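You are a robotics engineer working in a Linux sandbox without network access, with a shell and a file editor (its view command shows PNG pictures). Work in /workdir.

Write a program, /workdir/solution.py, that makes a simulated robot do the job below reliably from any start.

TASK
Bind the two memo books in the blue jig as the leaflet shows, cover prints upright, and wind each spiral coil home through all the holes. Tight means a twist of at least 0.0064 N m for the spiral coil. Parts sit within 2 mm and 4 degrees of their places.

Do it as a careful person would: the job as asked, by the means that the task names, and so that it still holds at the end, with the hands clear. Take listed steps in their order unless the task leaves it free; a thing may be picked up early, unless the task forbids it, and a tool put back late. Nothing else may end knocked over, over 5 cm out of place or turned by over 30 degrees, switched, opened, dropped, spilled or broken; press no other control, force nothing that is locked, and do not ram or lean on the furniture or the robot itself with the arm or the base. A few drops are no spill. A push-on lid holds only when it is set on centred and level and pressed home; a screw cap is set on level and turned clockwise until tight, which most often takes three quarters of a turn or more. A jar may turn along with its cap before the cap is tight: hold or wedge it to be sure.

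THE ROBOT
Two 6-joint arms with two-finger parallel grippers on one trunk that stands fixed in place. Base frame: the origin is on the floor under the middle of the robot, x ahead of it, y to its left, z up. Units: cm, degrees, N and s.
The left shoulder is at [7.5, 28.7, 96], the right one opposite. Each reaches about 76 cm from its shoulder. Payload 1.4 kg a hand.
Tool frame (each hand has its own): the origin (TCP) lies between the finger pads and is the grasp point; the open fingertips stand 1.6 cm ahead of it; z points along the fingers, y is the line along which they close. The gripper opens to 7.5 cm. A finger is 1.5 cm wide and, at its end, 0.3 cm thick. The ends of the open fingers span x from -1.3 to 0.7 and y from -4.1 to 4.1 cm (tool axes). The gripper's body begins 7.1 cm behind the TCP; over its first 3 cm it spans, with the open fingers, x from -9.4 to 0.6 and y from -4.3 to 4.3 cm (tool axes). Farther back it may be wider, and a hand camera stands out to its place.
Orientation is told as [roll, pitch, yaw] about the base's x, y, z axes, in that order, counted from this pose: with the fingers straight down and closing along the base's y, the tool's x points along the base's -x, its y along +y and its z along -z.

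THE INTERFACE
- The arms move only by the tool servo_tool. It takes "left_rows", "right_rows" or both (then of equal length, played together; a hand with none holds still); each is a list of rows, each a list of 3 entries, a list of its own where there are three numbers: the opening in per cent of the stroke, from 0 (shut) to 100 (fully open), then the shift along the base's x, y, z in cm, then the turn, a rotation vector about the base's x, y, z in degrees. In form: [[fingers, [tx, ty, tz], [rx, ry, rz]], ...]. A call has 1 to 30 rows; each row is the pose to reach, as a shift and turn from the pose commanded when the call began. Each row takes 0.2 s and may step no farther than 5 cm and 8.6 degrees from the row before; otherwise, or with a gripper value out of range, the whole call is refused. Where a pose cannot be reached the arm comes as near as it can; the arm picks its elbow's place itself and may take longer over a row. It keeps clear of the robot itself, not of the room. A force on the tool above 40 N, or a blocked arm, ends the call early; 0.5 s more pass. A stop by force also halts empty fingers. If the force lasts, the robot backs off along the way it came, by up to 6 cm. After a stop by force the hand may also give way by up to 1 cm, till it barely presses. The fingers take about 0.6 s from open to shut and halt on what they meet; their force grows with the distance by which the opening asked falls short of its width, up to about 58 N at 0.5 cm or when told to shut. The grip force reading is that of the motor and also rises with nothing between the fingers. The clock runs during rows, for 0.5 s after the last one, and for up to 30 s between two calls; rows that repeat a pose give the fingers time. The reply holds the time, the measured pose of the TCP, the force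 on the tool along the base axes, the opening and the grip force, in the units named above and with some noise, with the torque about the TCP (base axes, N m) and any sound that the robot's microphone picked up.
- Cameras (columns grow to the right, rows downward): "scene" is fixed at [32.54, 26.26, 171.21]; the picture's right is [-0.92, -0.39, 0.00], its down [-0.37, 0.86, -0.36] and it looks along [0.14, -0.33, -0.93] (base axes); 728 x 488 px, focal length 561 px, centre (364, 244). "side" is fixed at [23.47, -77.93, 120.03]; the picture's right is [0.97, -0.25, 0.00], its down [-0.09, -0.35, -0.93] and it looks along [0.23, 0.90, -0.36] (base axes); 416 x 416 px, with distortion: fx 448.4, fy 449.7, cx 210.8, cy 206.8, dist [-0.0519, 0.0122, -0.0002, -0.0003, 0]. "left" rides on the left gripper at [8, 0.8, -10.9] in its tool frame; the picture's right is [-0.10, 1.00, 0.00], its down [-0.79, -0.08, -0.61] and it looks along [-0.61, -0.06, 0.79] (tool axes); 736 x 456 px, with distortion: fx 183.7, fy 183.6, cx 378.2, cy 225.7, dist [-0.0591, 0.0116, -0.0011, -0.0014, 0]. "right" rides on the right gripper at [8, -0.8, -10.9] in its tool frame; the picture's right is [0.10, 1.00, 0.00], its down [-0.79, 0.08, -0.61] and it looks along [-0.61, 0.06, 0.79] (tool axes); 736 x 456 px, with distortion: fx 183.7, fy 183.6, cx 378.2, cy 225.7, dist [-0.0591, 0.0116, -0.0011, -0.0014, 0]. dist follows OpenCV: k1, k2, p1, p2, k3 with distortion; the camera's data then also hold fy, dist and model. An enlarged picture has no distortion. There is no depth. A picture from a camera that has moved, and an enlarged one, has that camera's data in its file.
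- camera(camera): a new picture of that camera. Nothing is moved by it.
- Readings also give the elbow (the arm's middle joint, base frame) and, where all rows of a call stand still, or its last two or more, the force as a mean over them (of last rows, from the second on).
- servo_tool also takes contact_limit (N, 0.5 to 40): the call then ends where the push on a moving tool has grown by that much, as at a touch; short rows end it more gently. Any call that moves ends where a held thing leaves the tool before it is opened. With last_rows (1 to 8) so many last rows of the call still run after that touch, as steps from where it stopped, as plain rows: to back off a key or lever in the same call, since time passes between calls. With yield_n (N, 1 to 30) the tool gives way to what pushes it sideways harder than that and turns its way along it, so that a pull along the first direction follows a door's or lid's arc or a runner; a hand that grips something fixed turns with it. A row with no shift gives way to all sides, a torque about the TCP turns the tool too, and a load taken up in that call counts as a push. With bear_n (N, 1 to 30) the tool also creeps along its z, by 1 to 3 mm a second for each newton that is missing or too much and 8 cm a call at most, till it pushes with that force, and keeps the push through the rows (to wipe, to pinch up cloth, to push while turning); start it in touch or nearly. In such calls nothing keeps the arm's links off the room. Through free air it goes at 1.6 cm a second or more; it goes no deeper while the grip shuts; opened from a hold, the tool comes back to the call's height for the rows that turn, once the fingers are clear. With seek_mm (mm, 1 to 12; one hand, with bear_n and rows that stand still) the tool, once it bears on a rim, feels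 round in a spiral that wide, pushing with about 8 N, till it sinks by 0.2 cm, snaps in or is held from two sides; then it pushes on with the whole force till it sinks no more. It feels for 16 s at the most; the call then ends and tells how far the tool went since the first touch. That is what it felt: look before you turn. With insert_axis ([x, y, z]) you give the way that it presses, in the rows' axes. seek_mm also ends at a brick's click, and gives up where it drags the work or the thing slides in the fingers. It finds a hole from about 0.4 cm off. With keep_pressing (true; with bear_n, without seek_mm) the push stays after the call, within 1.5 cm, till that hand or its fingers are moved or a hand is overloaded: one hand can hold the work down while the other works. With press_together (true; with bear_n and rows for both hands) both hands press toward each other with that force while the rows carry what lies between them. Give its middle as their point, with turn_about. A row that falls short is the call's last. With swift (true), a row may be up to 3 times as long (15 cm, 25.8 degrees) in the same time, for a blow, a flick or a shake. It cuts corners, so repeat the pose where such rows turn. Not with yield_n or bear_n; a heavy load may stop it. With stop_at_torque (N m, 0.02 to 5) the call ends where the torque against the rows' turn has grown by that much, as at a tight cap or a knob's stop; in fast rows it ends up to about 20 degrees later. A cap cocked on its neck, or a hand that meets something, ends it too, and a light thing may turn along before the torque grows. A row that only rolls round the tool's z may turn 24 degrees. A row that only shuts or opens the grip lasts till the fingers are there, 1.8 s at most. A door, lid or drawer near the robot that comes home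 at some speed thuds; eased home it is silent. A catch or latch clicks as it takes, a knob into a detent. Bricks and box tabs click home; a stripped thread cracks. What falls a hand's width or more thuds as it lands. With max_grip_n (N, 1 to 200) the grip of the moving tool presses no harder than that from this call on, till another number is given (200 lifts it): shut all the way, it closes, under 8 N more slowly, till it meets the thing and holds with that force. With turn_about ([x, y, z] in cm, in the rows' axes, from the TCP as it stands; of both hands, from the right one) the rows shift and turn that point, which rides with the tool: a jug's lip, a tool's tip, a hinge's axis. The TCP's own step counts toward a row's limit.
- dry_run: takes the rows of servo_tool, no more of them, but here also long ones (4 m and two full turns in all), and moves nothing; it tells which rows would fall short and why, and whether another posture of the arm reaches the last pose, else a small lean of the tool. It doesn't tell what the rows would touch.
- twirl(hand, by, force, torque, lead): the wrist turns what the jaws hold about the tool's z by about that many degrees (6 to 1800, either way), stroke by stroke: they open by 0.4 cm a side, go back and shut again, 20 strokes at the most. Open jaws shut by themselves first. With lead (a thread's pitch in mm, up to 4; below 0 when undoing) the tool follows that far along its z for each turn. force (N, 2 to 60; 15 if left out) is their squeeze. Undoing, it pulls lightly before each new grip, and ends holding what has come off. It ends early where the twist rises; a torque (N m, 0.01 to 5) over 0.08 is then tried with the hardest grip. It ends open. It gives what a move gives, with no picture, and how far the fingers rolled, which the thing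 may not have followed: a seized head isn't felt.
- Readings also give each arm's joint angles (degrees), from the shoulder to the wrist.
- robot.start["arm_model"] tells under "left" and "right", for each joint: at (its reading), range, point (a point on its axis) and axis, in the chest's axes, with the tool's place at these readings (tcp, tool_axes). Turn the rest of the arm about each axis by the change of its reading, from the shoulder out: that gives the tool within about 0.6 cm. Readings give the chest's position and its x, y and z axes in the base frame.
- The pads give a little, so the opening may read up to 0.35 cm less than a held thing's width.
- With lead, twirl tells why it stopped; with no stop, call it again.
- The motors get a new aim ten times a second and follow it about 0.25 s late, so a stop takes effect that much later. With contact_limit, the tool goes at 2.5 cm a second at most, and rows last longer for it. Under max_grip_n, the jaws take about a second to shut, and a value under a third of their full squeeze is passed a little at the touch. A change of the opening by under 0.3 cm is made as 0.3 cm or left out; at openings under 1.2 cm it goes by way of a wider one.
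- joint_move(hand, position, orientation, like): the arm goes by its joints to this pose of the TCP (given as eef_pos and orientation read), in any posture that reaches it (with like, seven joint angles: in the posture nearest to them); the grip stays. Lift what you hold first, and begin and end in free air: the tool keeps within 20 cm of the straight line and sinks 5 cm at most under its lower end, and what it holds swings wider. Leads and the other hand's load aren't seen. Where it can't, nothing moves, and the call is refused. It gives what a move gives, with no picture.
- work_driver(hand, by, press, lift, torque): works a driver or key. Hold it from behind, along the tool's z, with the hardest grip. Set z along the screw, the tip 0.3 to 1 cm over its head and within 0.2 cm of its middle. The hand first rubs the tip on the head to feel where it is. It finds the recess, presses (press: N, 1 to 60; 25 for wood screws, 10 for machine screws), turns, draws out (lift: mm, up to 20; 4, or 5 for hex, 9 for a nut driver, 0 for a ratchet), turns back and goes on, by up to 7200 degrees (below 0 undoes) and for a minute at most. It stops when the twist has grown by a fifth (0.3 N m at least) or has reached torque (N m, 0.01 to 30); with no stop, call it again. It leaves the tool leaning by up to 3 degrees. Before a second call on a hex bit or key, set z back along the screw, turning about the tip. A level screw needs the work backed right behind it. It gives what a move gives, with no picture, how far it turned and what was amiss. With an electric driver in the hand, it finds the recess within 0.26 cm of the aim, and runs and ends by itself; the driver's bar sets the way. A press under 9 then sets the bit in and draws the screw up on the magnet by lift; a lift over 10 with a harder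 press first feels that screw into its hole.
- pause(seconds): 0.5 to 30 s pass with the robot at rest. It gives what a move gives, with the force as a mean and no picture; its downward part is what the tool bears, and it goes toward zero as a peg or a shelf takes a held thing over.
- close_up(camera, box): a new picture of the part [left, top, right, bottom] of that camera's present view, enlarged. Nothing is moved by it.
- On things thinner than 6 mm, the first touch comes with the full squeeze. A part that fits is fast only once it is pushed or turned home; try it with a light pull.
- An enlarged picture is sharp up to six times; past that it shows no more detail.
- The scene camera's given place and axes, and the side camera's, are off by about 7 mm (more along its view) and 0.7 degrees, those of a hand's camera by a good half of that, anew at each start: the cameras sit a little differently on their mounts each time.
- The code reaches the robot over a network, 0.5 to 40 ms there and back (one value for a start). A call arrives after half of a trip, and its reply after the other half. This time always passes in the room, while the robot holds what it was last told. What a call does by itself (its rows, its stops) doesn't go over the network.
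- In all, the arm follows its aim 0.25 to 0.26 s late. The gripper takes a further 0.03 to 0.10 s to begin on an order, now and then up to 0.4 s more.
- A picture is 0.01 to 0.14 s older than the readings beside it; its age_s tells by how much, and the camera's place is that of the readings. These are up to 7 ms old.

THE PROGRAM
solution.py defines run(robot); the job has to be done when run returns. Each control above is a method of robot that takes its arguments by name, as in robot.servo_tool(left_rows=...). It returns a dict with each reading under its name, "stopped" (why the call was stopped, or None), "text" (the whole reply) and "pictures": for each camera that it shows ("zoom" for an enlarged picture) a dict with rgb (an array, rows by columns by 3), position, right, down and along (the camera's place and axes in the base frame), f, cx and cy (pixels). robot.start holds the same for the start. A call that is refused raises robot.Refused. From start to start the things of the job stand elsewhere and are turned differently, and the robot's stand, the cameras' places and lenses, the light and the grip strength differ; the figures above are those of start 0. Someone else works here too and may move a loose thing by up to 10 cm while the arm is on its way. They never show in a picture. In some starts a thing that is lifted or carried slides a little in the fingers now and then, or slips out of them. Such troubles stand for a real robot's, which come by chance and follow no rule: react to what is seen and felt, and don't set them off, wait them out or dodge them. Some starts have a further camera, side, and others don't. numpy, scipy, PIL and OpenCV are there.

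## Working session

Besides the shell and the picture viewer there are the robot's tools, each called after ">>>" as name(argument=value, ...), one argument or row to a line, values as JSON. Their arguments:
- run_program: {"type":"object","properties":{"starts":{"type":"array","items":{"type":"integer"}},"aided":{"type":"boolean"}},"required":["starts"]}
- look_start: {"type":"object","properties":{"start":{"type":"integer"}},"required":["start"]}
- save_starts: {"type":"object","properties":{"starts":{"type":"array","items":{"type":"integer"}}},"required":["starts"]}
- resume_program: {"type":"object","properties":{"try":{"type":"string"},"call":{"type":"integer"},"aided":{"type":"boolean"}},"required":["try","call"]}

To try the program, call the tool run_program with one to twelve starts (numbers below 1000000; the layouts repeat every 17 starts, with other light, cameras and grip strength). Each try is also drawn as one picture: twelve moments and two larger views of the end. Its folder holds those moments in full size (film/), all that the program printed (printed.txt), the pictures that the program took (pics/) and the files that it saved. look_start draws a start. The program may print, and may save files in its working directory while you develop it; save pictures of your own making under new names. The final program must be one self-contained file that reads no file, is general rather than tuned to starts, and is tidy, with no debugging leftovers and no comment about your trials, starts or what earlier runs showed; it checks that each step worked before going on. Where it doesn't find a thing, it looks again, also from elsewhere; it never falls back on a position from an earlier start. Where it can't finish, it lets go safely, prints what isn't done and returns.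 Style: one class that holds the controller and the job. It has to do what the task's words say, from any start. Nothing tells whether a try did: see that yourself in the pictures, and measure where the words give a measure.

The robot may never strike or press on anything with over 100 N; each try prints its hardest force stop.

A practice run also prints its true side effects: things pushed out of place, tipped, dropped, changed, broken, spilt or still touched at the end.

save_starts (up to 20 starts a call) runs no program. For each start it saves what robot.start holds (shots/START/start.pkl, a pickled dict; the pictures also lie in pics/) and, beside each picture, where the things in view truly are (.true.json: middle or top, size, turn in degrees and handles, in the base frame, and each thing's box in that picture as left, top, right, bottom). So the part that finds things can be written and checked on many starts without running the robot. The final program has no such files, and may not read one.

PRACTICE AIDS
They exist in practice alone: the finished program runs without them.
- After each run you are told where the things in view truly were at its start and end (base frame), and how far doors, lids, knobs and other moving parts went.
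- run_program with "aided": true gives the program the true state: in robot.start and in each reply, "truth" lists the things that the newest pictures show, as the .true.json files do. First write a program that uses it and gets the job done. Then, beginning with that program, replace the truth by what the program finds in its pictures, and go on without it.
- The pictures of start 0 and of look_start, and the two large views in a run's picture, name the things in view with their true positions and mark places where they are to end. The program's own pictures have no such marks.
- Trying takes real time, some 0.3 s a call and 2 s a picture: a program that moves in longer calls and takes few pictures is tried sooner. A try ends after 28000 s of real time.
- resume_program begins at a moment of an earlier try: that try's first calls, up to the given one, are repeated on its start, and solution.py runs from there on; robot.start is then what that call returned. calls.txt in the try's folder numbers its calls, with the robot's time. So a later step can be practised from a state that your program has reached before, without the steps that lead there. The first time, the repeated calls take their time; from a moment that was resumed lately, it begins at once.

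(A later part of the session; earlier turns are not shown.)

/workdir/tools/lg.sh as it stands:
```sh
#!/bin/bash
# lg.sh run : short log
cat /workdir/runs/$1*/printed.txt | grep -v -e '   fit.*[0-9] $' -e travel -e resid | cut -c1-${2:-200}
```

>>> run_program(
  starts=[1],
)

```text
start 1: the program crashed; ended at 100 s after 70 calls; force stops 0; side effects: w coil back1 is still touched; picture: runs/041_start1/film.png
truly, at the start (base frame, cm): back board middle [42.8, 25.0, 78.4], turned -96.0 degrees; squared block middle [39.3, 25.4, 78.4], turned -96.0 degrees; ruled block middle [35.7, 25.8, 78.4], turned -96.0 degrees; front cover middle [32.1, 26.2, 78.4], turned -96.0 degrees; back board middle [40.2, -16.8, 78.4], turned -93.0 degrees; squared block middle [36.6, -16.7, 78.4], turned -93.0 degrees; ruled block middle [33.0, -16.5, 78.4], turned -93.0 degrees; front cover middle [29.4, -16.3, 78.4], turned -93.0 degrees; spiral coil middle [36.4, 12.4, 80.1], turned -113.0 degrees; spiral coil middle [33.3, 5.0, 80.1], turned -113.0 degrees; peg board middle [34.8, 8.7, 76.1], turned -113.0 degrees; sheet rack middle [34.8, -16.6, 75.3], turned -93.0 degrees; sheet rack middle [37.5, 25.6, 75.3], turned -96.0 degrees; leaflet middle [66.7, -4.8, 87.3], turned -87.0 degrees
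truly, at the end (base frame, cm): back board middle [52.4, 12.0, 79.3], turned -90.0 degrees; squared block middle [39.3, 25.4, 78.4], turned -96.0 degrees; ruled block middle [35.7, 25.8, 78.4], turned -96.0 degrees; front cover middle [32.2, 26.2, 78.4], turned -96.0 degrees; back board middle [40.3, -16.8, 78.4], turned -93.0 degrees; squared block middle [36.6, -16.7, 78.4], turned -93.0 degrees; ruled block middle [33.1, -16.5, 78.4], turned -93.0 degrees; front cover middle [29.6, -16.3, 78.4], turned -93.0 degrees; spiral coil middle [36.4, 12.4, 80.1], turned -113.0 degrees; spiral coil middle [33.3, 5.0, 80.1], turned -113.0 degrees; sheet rack middle [34.9, -16.6, 75.3], turned -93.0 degrees; sheet rack middle [37.5, 25.6, 75.3], turned -96.0 degrees; peg board middle [34.8, 8.7, 76.1], turned -113.0 degrees; leaflet middle [66.7, -4.8, 87.3], turned -87.0 degrees; parts bin middle [12.0, 59.0, 109.3], turned 0.0 degrees
3 surprise 2 
   fit22 r left load [ 0.07 -0.31 -0.   -0.77 -0.33 -0.62] sd [0.29 0.4  0.36 0.69 0.58 0.55] share 0.72 surprise 4 
   fit23 l jig [-0.04  0.   -0.03  0.01  0.05 -0.  ] sd [0.01 0.02 0.05 0.23 0.17 0.07] share 0.76 surprise 0 
   fit24 l left load [-0.04  0.12 -0.02  0.05  0.14  0.55] sd [0.12 0.55 1.   3.73 0.72 0.39] share 0.97 surprise 2 
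   fit25 r jig [-0.05 -0.02  0.02 -0.09  0.27 -0.01] sd [0.07 0.05 0.07 0.21 0.46 0.21] share 0.47 surprise 1 
   fit26 r left load [ 0.01 -0.02 -0.07  0.36 -0.12 -0.15] sd [0.29 0.39 0.37 0.65 0.56 0.5 ] share 0.74 surprise 0 
== over left call 46 t=56.6
   down [ -0.12   0.09   0.08  -0.89 -28.4   -0.11] floor 0.1
== down left call 50 t=63.3
== laid left call 52 t=68.1
   travel left room 1.42 need 1.29 0 0 q [ 18.16  35.9   87.21  36.27  67.48 -70.86]
   fit27 l jig [ 0.05 -0.    0.09  0.18 -0.09 -0.  ] sd [0.01 0.02 0.07 0.33 0.32 0.07] share 0.62 surprise 1 
   pressed [-0.25 -0.57  2.6 ] [-7.4, 2.4, 2.0]
== pressed left call 58 t=78.6
   travel left room 3.21 need 1.97 0 0 q [ 14.81 -20.45 119.17  48.75  74.78 -21.31]
   fit28 l jig [ 0.06  0.4  -0.24  0.48  0.43  0.46] sd [0.05 0.03 0.05 0.17 0.31 0.15] share 0.56 surprise 2 
   fit29 l left sheet [-0.06  0.03 -0.03  0.02 -0.77  0.23] sd [0.87 0.34 0.25 0.93 3.09 2.6 ] share 0.92 surprise 1 
   error left 0 [ 0.02 -0.03]
   plan right 0 0.0 (-14, (28, 1, np.float64(4.495670401598137)))
   travel right room 2.86 need 2.0 0 0 q [ 15.39  20.54 106.41  43.8   65.66 -72.9 ]
   fit30 r right rack [-0.25  0.15 -0.03  0.44 -0.41 -0.09] sd [0.01 0.01 0.02 0.15 0.11 0.07] share 0.69 surprise 2 
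   fit31 r right rack [-0.04  0.04 -0.06  0.06  0.04 -0.02] sd [0.01 0.01 0.02 0.14 0.1  0.07] share 0.67 surprise 1 
== closing right call 69 t=98.2
   width 0.06 empty 0.06 held [-0.14  0.04  0.04  0.09  0.43 -0.45]
Traceback (most recent call last):
  File "solution.py", line 6, in run
    for side in SIDES:d.lay(side,layer)
                      ~~~~~^^^^^^^^^^^^
  File "/workdir/tools/bind.py", line 560, in lay
    self.fetch_sheet(side, layer)
    ~~~~~~~~~~~~~~~~^^^^^^^^^^^^^
  File "/workdir/tools/bind.py", line 476, in fetch_sheet
    raise RuntimeError("the %s hand has missed its sheet" % side)
RuntimeError: the right hand has missed its sheet
```

```bash
cd /workdir; tools/lg.sh 041 150 | grep -v -e '^==' -e plan| head -70
```

```text
   seek jig 0.81 51.0 5.6 0
   seek left rack 0.49 33.67 8.54 9
   fit8 l left rack [ 0.07 -0.81 -0.31  0.03 -0.11 12.08] sd [0.04 0.08 0.13 0.94 0.42 0.26] share 0.11 surprise 4 BAD
   seek left rack 0.48 32.87 7.74 27
   fit9 l left rack [ 0.2   0.03 -0.07  0.   -0.27  3.9 ] sd [0.02 0.07 0.13 0.87 0.35 0.24] share 0.07 surprise 1 BAD
   seek left rack 0.48 37.67 24.54 -9
   seek right rack 0.53 35.33 -16.56 -9
   seek peg board 0.89 35.38 8.76 -27
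   width 0.06 empty 0.0 held [-0.03 -0.21  0.01 -0.27  0.04  0.08]
   down [ -0.12   0.09   0.08  -0.89 -28.4   -0.11] floor 0.1
   pressed [-0.25 -0.57  2.6 ] [-7.4, 2.4, 2.0]
   error left 0 [ 0.02 -0.03]
   width 0.06 empty 0.06 held [-0.14  0.04  0.04  0.09  0.43 -0.45]
Traceback (most recent call last):
  File "solution.py", line 6, in run
    for side in SIDES:d.lay(side,layer)
                      ~~~~~^^^^^^^^^^^^
  File "/workdir/tools/bind.py", line 560, in lay
    self.fetch_sheet(side, layer)
    ~~~~~~~~~~~~~~~~^^^^^^^^^^^^^
  File "/workdir/tools/bind.py", line 476, in fetch_sheet
    raise RuntimeError("the %s hand has missed its sheet" % side)
RuntimeError: the right hand has missed its sheet
```

```bash
cd /workdir; ls; ls tools; wc -l tools/base.py tools/bind.py tools/wrap.py; cat solution.py; cat tools/base.py
```

```text
pics
runs
shots
solution.py
start0
tools
v
Js.pkl
__pycache__
arm.py
base.py
bind.py
bind_v1.py
bind_v2.py
bind_v3.py
core.py
dev.py
fm.py
jigfit0.py
jigfit1.py
kin.py
lg.sh
mont.py
reach.py
t_cal.py
t_coil.py
t_end.py
t_fing.py
t_geo.py
t_hole.py
t_jig.py
t_lag.py
t_lag2.py
t_reach.py
t_seek.py
t_up.py
t_up2.py
vis.py
wrap.py
  436 tools/base.py
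  857 tools/bind.py
   98 tools/wrap.py
 1391 total
import sys; sys.path.insert(0,'/workdir/tools')
from wrap import *
def run(robot):
    d=Dbg(robot);d.skew=.5;d.survey()
    for layer in range(4):
        for side in SIDES:d.lay(side,layer)
from types import SimpleNamespace as Record

import cv2
import numpy as np
from scipy.spatial import ConvexHull
from scipy.spatial.transform import Rotation

X, Y, Z = np.eye(3)


# ---------------------------------------------------------------- poses

def turn(vector):
    """Rotation matrix of a rotation vector in degrees."""
    return cv2.Rodrigues(np.radians(np.asarray(vector, float)))[0]


def turn_vector(matrix):
    return Rotation.from_matrix(matrix[:3, :3]).as_rotvec(degrees=True)


def pose(point=(0, 0, 0), axes=np.eye(3)):
    T = np.eye(4)
    T[:3, :3], T[:3, 3] = axes, point
    return T


def nudge(x):
    """Pose of a shift x[:3] and a turn x[3:6]."""
    return pose(x[:3], turn(x[3:6]))


def gap(A, B):
    """The nudge that takes pose A to pose B, in A's axes."""
    D = inverse(A) @ B
    return np.r_[D[:3, 3], turn_vector(D)]


def inverse(T):
    return pose(-T[:3, 3] @ T[:3, :3], T[:3, :3].T)


def carry(T, points):
    return np.asarray(points, float) @ T[:3, :3].T + T[:3, 3]


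def unit(v):
    return v / np.maximum(np.linalg.norm(v, axis=-1, keepdims=True), 1e-9)


def cheapest(options, penalty):
    """Of options (cost, *details), the one whose cost and penalty add up to the least."""
    best = (np.inf,)
    for cost, *details in sorted(options, key=lambda option: option[0]):
        if cost < best[0]:
            best = min(best, (cost + penalty(*details), *details), key=lambda option: option[0])
    return best


def slopes(function, x, step=0.01):
    """Value and Jacobian of a function."""
    value = function(x)
    return value, np.stack([(function(x + step * e) - value) / step for e in np.eye(len(x))], -1)


# ---------------------------------------------------------------- solids

def box(xs, ys, zs):
    return np.array([(x, y, z) for x in xs for y in ys for z in zs], float)


def within(planes, points, margin=0.0):
    return np.any([(points @ p[:, :3].T + p[:, 3] < margin).all(1) for p in planes], 0)


def solid(parts, spacing=0.3):
    """A union of convex parts [(corners, tint)], with points along its sharp edges."""
    planes, rows = [], []
    for corners, tint in parts:
        corners = np.asarray(corners, float)
        faces = np.unique(ConvexHull(corners).equations.round(6), axis=0)
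        planes.append(faces)
        on = np.abs(corners @ faces[:, :3].T + faces[:, 3]) < 1e-3
        for i, j in zip(*np.triu_indices(len(corners), 1)):
            both = faces[on[i] & on[j], :3]
            if len(both) == 2:
                run = corners[j] - corners[i]
                count = max(1, round(np.linalg.norm(run) / spacing))
                rows += [(corners[i] + run * (k + 0.5) / count, unit(run), both[0], both[1], tint)
                         for k in range(count)]
    point, along, one, other, tint = map(np.array, zip(*rows))
    keep = np.ones(len(point), bool)
    for a, b in ((one, other), (other, one)):
        beyond = point + 0.03 * unit(b - a * (a * b).sum(1, keepdims=True))
        keep &= ~within(planes, beyond - 0.005 * a) | within(planes, beyond + 0.01 * a)
    return Record(planes=planes, tints=[t for _, t in parts], corners=np.vstack([c for c, _ in parts]), wire=0,
                  point=point[keep], along=along[keep], one=one[keep], other=other[keep], tint=tint[keep])


def first_hit(body, eye, points, margin=0.0):
    """For rays from eye through points: how far (1 is at the point) the body is met, and in which tint."""
    rays = points - eye
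    best, tint = np.full(len(points), np.inf), np.full(len(points), -1)
    for faces, own in zip(body.planes, body.tints):
        rate = rays @ faces[:, :3].T
        at = (margin - faces[:, :3] @ eye - faces[:, 3]) / np.where(rate == 0, 1e-9, rate)
        enter = np.where(rate < 0, at, 0).max(1).clip(0)
        hit = (enter < np.where(rate >= 0, at, np.inf).min(1)) & (enter < best)
        best[hit], tint[hit] = enter[hit], own
    return best, tint


# ---------------------------------------------------------------- pictures

ANY, TABLE, BLUE, WOOD, YELLOW, RED, NEUTRAL, DARK = range(-1, 7)


def view_of(picture):
    u, _, v = np.linalg.svd(np.array([picture["right"], picture["down"], picture["along"]]).T)
    return Record(rgb=picture["rgb"], place=pose(picture["position"], u @ v), dist=picture.get("dist"),
                  f=np.array([picture["f"], picture.get("fy", picture["f"])]),
                  centre=np.array([picture["cx"], picture["cy"]]) - 0.5,
                  size=np.array(picture["rgb"].shape[1::-1]),
                  log=cv2.GaussianBlur(np.log(picture["rgb"].astype(np.float32) + 6), (0, 0), 0.8))


def project(view, points):
    """Pixels of points given in the camera's axes."""
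    x = points[..., :2] / np.maximum(points[..., 2:], 0.3)
    if view.dist is not None:
        k1, k2, p1, p2, _ = view.dist
        a, b = x[..., 0], x[..., 1]
        r = a * a + b * b
        g = 1 + k1 * r + k2 * r * r
        x = np.stack([a * g + 2 * p1 * a * b + p2 * (r + 2 * a * a),
                      b * g + p1 * (r + 2 * b * b) + 2 * p2 * a * b], -1)
    return x * view.f + view.centre


def read(image, pixels):
    pixels = pixels.astype(np.float32)
    return cv2.remap(image, pixels[..., 0], pixels[..., 1], cv2.INTER_LINEAR, borderMode=cv2.BORDER_REPLICATE)


def chroma(log):
    return log[..., [0, 2]] - log[..., [1]]


def table_chroma(view, points):
    """The table's colour in a picture, from points (in the camera's axes) that mostly lie on it."""
    pixel = project(view, points)
    pixel = pixel[(points[:, 2] > 2) & (pixel > 0).all(1) & (pixel < view.size).all(1)]
    c = chroma(read(view.log, pixel[None])[0])
    c = c[c.sum(1) < np.median(c.sum(1))]
    return np.median(c, 0)


def likeness(c, tint):
    """How well colours c (red and blue against the table's) suit a tint, 0 to 1."""
    a, b = c[..., 0], c[..., 1]
    x = {TABLE: 0.17 - np.hypot(a, b), BLUE: np.minimum(b - a - 0.33, -a - 0.08),
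         WOOD: np.minimum(np.minimum(a - 0.15, a - b - 0.22), 0.1 - b), YELLOW: np.minimum(-0.2 - b, 0.34 - a),
         RED: np.minimum(a - 0.5, b - 0.1), NEUTRAL: np.minimum(0.3 - np.abs(a - b), a + b - 0.12)}[tint]
    return 1 / (1 + np.exp(np.clip(-x / 0.04, -30, 30)))


def edge_points(view, body, place, others, limit):
    """The edge points of a body (place: its pose in the camera) that show, with the tints beside them."""
    eye = inverse(place)[:3, 3]
    ray = eye - body.point
    faces = 1 if body.wire else sum((normal * ray).sum(1) > 0 for normal in (body.one, body.other))
    facing = faces > 0 if len(body.planes) > 1 else faces == 1
    seen = carry(place, body.point)
    pixel = project(view, seen)
    pick = np.flatnonzero(facing & (seen[:, 2] > 2) & (pixel > 3).all(1) & (pixel < view.size - 4).all(1))
    pick = pick[first_hit(body, eye, body.point[pick], -0.01)[0] > 1]
    for other, at, margin in others:
        pick = pick[first_hit(other, inverse(at)[:3, 3], carry(inverse(at), seen[pick]), margin)[0] > 1]
    if len(pick) > limit:
        pick = pick[np.linspace(0, len(pick) - 1, limit).astype(int)]
    point = body.point[pick]
    out = unit(np.cross(body.along[pick], ray[pick]))
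    run = unit(project(view, carry(place, point + 0.01 * body.along[pick])) - pixel[pick])
    normal = run[:, ::-1] * [-1, 1]
    out *= np.sign(((project(view, carry(place, point + 0.01 * out)) - pixel[pick]) * normal).sum(1))[:, None]
    if body.wire:
        flank = np.arange(len(pick)) % 2 * 2 - 1
        point = point + body.wire * out * flank[:, None]
        return point, project(view, carry(place, point)), normal * flank[:, None], [0 * flank + DARK, 0 * flank + ANY]
    sides = []
    for sign in (-1, 1):
        beside = point + sign * out * 3 * seen[pick, 2:] / view.f[0]
        depth, tint = first_hit(body, eye, beside)
        for other, at, _ in others:
            d, t = first_hit(other, inverse(at)[:3, 3], carry(inverse(at) @ place, beside))
            depth, tint = np.minimum(d, depth), np.where(d < depth, t, tint)
        sides.append(tint)
    return point, pixel[pick], normal, sides


def edge_peaks(view, pixel, normal, sides, reach, count=6):
    """The likeliest edges across each point: their offsets in pixels and their weights."""
    steps = np.arange(-reach - 4, reach + 5.0)
    line = pixel[:, None] + steps[:, None] * normal[:, None]
    run = (normal[:, ::-1] * [-1, 1])[:, None]
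    colour = sum(read(view.log, line + k * run) for k in (-3, -1.5, 0, 1.5, 3)) / 5
    rise = np.linalg.norm(colour[:, 2:] - colour[:, :-2], axis=2)
    before, here, after = rise[:, 2:-4], rise[:, 3:-3], rise[:, 4:-2]
    floor = 1.5 * np.median(rise) + 0.01
    weight = ((here >= after) & (here > before)) * np.clip((here - floor) / (here + 0.08), 0, 1)
    c, brighter = chroma(colour) - view.table, (colour[:, 7:-1] - colour[:, 1:-7]).mean(2)
    for side, sign, near, far in ((sides[0], 1, c[:, 1:-7], c[:, 7:-1]), (sides[1], -1, c[:, 7:-1], c[:, 1:-7])):
        weight[side == DARK] *= sign * brighter[side == DARK] > 0
        for tint in set(side) - {ANY, DARK}:
            rows = side == tint
            weight[rows] *= 0.1 + 0.9 * likeness(near[rows], tint)
            rows &= sides[0] != sides[1]
            if tint != NEUTRAL:
                weight[rows] *= 1 - 0.8 * likeness(far[rows], tint)
    offset = steps[4:-4] + np.clip(0.5 * (before - after) / np.minimum(before - 2 * here + after, -1e-6), -0.5, 0.5)
    best = np.argsort(-weight, 1)[:, :count]
    return np.take_along_axis(offset, best, 1), np.take_along_axis(weight, best, 1)


def reach_of_colour(view, place, starts, way):
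    """How far the colour of a flat face goes on from these points of it."""
    steps = np.arange(0, 3, 0.02)
    colour = read(view.log, project(view, carry(place, starts[:, None] + steps[:, None] * way)))
    change = np.median(np.linalg.norm(colour - np.median(colour[:, :10], (0, 1)), axis=2), 0)
    return steps[np.argmax(change > 0.45 * change.max())]


def settle(sights, x0, cov, tries=60, limit=450):
    """Find the unknowns x (prior x0, cov) with which the bodies' edges lie on those in the pictures.

    A sight is (view, body, function from x to the body's pose in the camera, other bodies that may hide it).
    Gives x, the information gained on it, and the share of the edges that were found."""
    random = np.random.default_rng(0)
    prior, x, spread = np.linalg.inv(cov), np.array(x0, float), cov
    gained, share = 0 * prior, 0.0
    for stage in range(4):
        found = []
        for view, body, place, others in sights:
            point, pixel, normal, sides = edge_points(view, body, place(x), others(x), limit)
            if len(point) >= 5:
                J = slopes(lambda v: (project(view, carry(place(v), point)) * normal).sum(1), x)[1]
                reach = int(np.clip(2.5 * np.percentile(np.sqrt(((J @ spread) * J).sum(1)), 80), 5, 110))
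                found.append((J, *edge_peaks(view, pixel, normal, sides, reach), np.full(len(J), reach)))
        if not found:
            return np.array(x0, float), 0 * prior, 0.0
        J, offset, weight, reach = (np.concatenate(part).astype(np.float32) for part in zip(*found))
        step = random.multivariate_normal(0 * x, spread, tries if reach.max() > 6 else 1)
        step[0] = 0
        for width in np.geomspace(max(reach.mean() / 4, 1.5), 0.9, 12):
            miss = offset - (step @ J.T).astype(np.float32)[..., None]
            pull = weight * np.exp(-0.5 * (miss / width) ** 2)
            total = pull.sum(2)
            trust = 0.3 / width ** 2 / (total + 0.15)
            gained = np.einsum("kn,ni,nj->kij", total * trust, J, J, optimize=True)
            away = x + step - x0
            score = 0.3 * np.log(total + 0.15).sum(1) - 0.5 * ((away @ prior) * away).sum(1)
            step += np.linalg.solve(gained + prior, (((pull * miss).sum(2) * trust) @ J - away @ prior)[..., None])[..., 0]
            best = np.argsort(-score)[:max(1, int(len(step) * 0.8))]
            step, gained, total = step[best], gained[best], total[best]
        x, gained, share = x + step[0], gained[0], float((total[0] > 0.15).mean())
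        spread = np.linalg.inv(prior + gained / (300, 30, 3, 1)[stage])
    return x, gained, share


# ---------------------------------------------------------------- the things of the job

LEAN = 15.0
SHEET = (12.7, 7.6)


def station(k):
    """A trough of the jig: x into its back wall, y from its end stop to the holes, z up the wall."""
    return pose((-0.43, -14.35 + 15.5 * k, 1.55), turn(Y * LEAN))


def jig_parts():
    parts = [(box((-3.95, 3.95), (-15.85, 15.85), (0.02, 0.75)), NEUTRAL)]
    for k in (0, 1):
        low = lambda x: (x * np.sin(np.radians(LEAN)) - 0.8) / np.cos(np.radians(LEAN))
        local = [box((0, 0.82), (-0.82, 11.24), (0, 4.97)),
                 [(x, y, z) for x in (-1.87, 0.82) for y in (-0.82, 13.97) for z in (0, low(x))],
                 [(x, y, z) for y in (-0.82, 11.24)
                  for x, z in ((-1.24, 0), (-1.87, 0), (-1.87, 1.28), (-1.64, 1.28), (-1.24, 0.64))],
                 [(x, y, z) for x in (0, -1.24)
                  for y, z in ((-0.82, 0), (0, 0), (0, 2.27), (-0.41, 2.97), (-0.82, 2.97))],
                 [(x, y, z) for y in (1.77, 8.8) for x, z in ((0.82, low(0.82)), (0.82, 4.12), (3.14, low(3.14)))]]
        parts += [(carry(station(k), corners), BLUE) for corners in local]
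    return parts


THICK = (0.2, 0.4, 0.4, 0.2)          # back board, squared block, ruled block, cover


def sheet_tint(side, layer):
    return (NEUTRAL, YELLOW, NEUTRAL, RED if side == "left" else DARK)[layer]


def sheet_part(side, layer, T=np.eye(4)):
    """A sheet: x toward its back, y toward its holes, z up from the middle of its lower edge."""
    t = THICK[layer] / 2
    return carry(T, box((-t, t), (-6.35, 6.35), (0, 7.6))), sheet_tint(side, layer)


def slot(layer):
    return pose((5.4 - 3.6 * layer, 0, 0.6))


def rack_parts(side, taken):
    return [(box((-6.9, 6.9), (-5, 5), (0.02, 2.6)), WOOD)] + [sheet_part(side, k, slot(k)) for k in range(taken, 4)]


def post(radius, low, high):
    angles = np.arange(8) * np.pi / 4
    return np.array([(radius * np.cos(a), radius * np.sin(a), z) for a in angles for z in (low, high)])


def board_parts():
    return [(box((-2.5, 2.5), (-7, 7), (0.02, 1.2)), WOOD)]


PITCH, COIL_RADIUS, WIRE_LENGTH = 0.847, 0.8, 9.64
MOUTH = (0.44, 6.36, 7.6)             # where a coil's axis meets the top of a book, in the cover's axes


def helix(heights):
    angle = 2 * np.pi * np.asarray(heights) / PITCH
    return np.stack([COIL_RADIUS * np.cos(angle), COIL_RADIUS * np.sin(angle), heights], -1)


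def coil(foot=0.0):
    """A spiral coil that begins at some height of a fixed screw line."""
    heights = foot + np.arange(0.4, WIRE_LENGTH - 0.4, PITCH / 40)
    return Record(planes=[], tints=[], corners=post(0.9, foot, foot + 9.8), wire=0.08, foot=foot, point=helix(heights),
                  along=unit(helix(heights + 0.001) - helix(heights)))


def wire_evidence(view, place, heights, others):
    """For heights along a coil's screw line: 1 where the picture shows wire, -1 where it shows none."""
    core = carry(place, helix(heights))
    pixel = project(view, core)
    across = unit(project(view, carry(place, helix(heights + 0.001))) - pixel)[:, ::-1] * [-1, 1]
    light = view.log.mean(2)
    shade = [read(light, (pixel + k * across * view.f[0] / core[:, 2:])[None])[0] for k in (-0.17, -0.04, 0, 0.04, 0.17)]
    middle = np.min(shade[1:4], 0)
    ridge = np.minimum(shade[0], shade[4]) - middle
    shown = (core[:, 2] > 2) & (pixel > 3).all(1) & (pixel < view.size - 4).all(1)
    for other, at, margin in others:
        shown &= first_hit(other, inverse(at)[:3, 3], carry(inverse(at), core), margin)[0] > 1
    wire = shown & (ridge > 0.25)
    if wire.sum() < 20:
        return 0 * heights
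    bright = np.clip((middle - np.percentile(middle[wire], 80) - 0.3) / 0.25, 0, 1)
    return shown * (np.clip((ridge - 0.1) / 0.2, 0, 1) * (1 - bright) - bright * (ridge < 0.25))


def finger_parts(opening, rows=3):
    cuts = [(1.6, (-0.78, 0.49), 0.3), (-1.42, (-2.83, 0.73), 0.63), (-3.5, (-4.24, 0.86), 1.42), (-7.1, (-6.7, 1), 3.0)]
    return [([(x, s * (opening / 2 + y), z) for z, xs, w in cuts[k:k + 2] for x in xs for y in (0, w)], NEUTRAL)
            for s in (-1, 1) for k in range(rows)]


def hand_parts(opening):
    return finger_parts(opening) + [(box((-9.4, 0.8), (-4.5, 4.5), (-10, -6.9)), NEUTRAL),
                                    (box((-8.5, -0.5), (-4, 4), (-26, -10)), NEUTRAL)]


def seek(view, camera, body, level, xs, ys, yaws, covers=(), count=3):
    """The places on the table (x, y, yaw) where a picture's colours suit a body best, with their scores."""
    colour = chroma(cv2.GaussianBlur(view.log, (0, 0), 1)) - view.table
    tints = sorted({TABLE, *body.tints})
    maps = np.dstack([likeness(colour, min(tint, NEUTRAL)) for tint in tints]).astype(np.float32)
    hidden = np.zeros(maps.shape[:2], np.uint8)
    for corners in covers:
        cv2.fillConvexPoly(hidden, cv2.convexHull(project(view, corners).clip(-3000, 3000).astype(np.int32)), 1)
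    maps[hidden > 0] = 0.3
    random = np.random.default_rng(0)
    low, high = body.corners.min(0), body.corners.max(0)
    probes = random.uniform(low - [1.5, 1.5, 0], high + [1.5, 1.5, 0], (260, 3))
    grid = np.stack(np.meshgrid(np.arange(*xs, 0.8), np.arange(*ys, 0.8), level), -1).reshape(-1, 3)
    cells = np.unique(grid // 12, axis=0, return_inverse=True)[1].ravel()
    C, found = inverse(camera), []
    for yaw in yaws:
        R = turn(Z * yaw)
        for cell in range(cells.max() + 1):
            spots = grid[cells == cell]
            tint = first_hit(body, (camera[:3, 3] - spots.mean(0)) @ R, probes)[1].clip(TABLE)
            weight = np.array([0.3 if t >= NEUTRAL else 1 for t in tint]) / np.sqrt(np.bincount(tint)[tint] + 10)
            pixels = project(view, carry(C, spots)[:, None] + probes @ R.T @ C[:3, :3].T).astype(np.float32)
            seen = cv2.remap(maps, pixels[..., 0], pixels[..., 1], cv2.INTER_NEAREST, borderValue=[0.25] * 4)
            score = seen[:, np.arange(len(tint)), np.searchsorted(tints, tint)] @ weight / weight.sum()
            found.append((score.max(), *spots[score.argmax(), :2], yaw))
    best = []
    for row in sorted(found, reverse=True):
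        if len(best) < count and all(np.hypot(row[1] - b[1], row[2] - b[2]) > 2.5 or abs(row[3] - b[3]) > 15 for b in best):
            best.append(row)
    return best


# ---------------------------------------------------------------- arms

def chain_of(start, side):
    model, used = start["arm_model"][side], [0, 1, 3, 4, 5, 6]
    chest = pose(start["chest position"], np.array(start["chest axes"]).T)
    u, _, v = np.linalg.svd(chest[:3, :3] @ np.array(model["tool_axes"]).T)
    return Record(used=used, at=np.array(model["at"])[used], limits=np.array(model["range"])[used].T,
                  points=carry(chest, model["point"])[used], tool=pose(carry(chest, model["tcp"]), u @ v),
                  axes=unit(np.array(model["axis"])[used] @ chest[:3, :3].T))


def forward(chain, q):
    """The tool's pose, and each joint's point and axis."""
    T, points, axes = np.eye(4), [], []
    for point, axis, angle in zip(chain.points, chain.axes, q - chain.at):
        points.append(T[:3, :3] @ point + T[:3, 3])
        axes.append(T[:3, :3] @ axis)
        R = turn(axis * angle)
        T = T @ pose(point - R @ point, R)
    return T @ chain.tool, np.array(points), np.array(axes)


def solve(chain, goal, q, margin=0.0, rounds=40):
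    """The joint angles near q that bring the tool to a pose, and by how much they miss it."""
    for _ in range(rounds):
        T, points, axes = forward(chain, q)
        miss = np.r_[goal[:3, 3] - T[:3, 3], 15 * np.radians(turn_vector(goal[:3, :3] @ T[:3, :3].T))]
        if np.linalg.norm(miss) < 2e-3:
            break
        J = np.c_[np.cross(axes, T[:3, 3] - points), 15 * axes].T
        step = np.degrees(np.linalg.solve(J.T @ J + 0.5 * np.eye(6), J.T @ miss))
        q = np.clip(q + step * min(1, 17 / np.abs(step).max()), chain.limits[0] + margin, chain.limits[1] - margin)
    return q, np.linalg.norm(miss)
```

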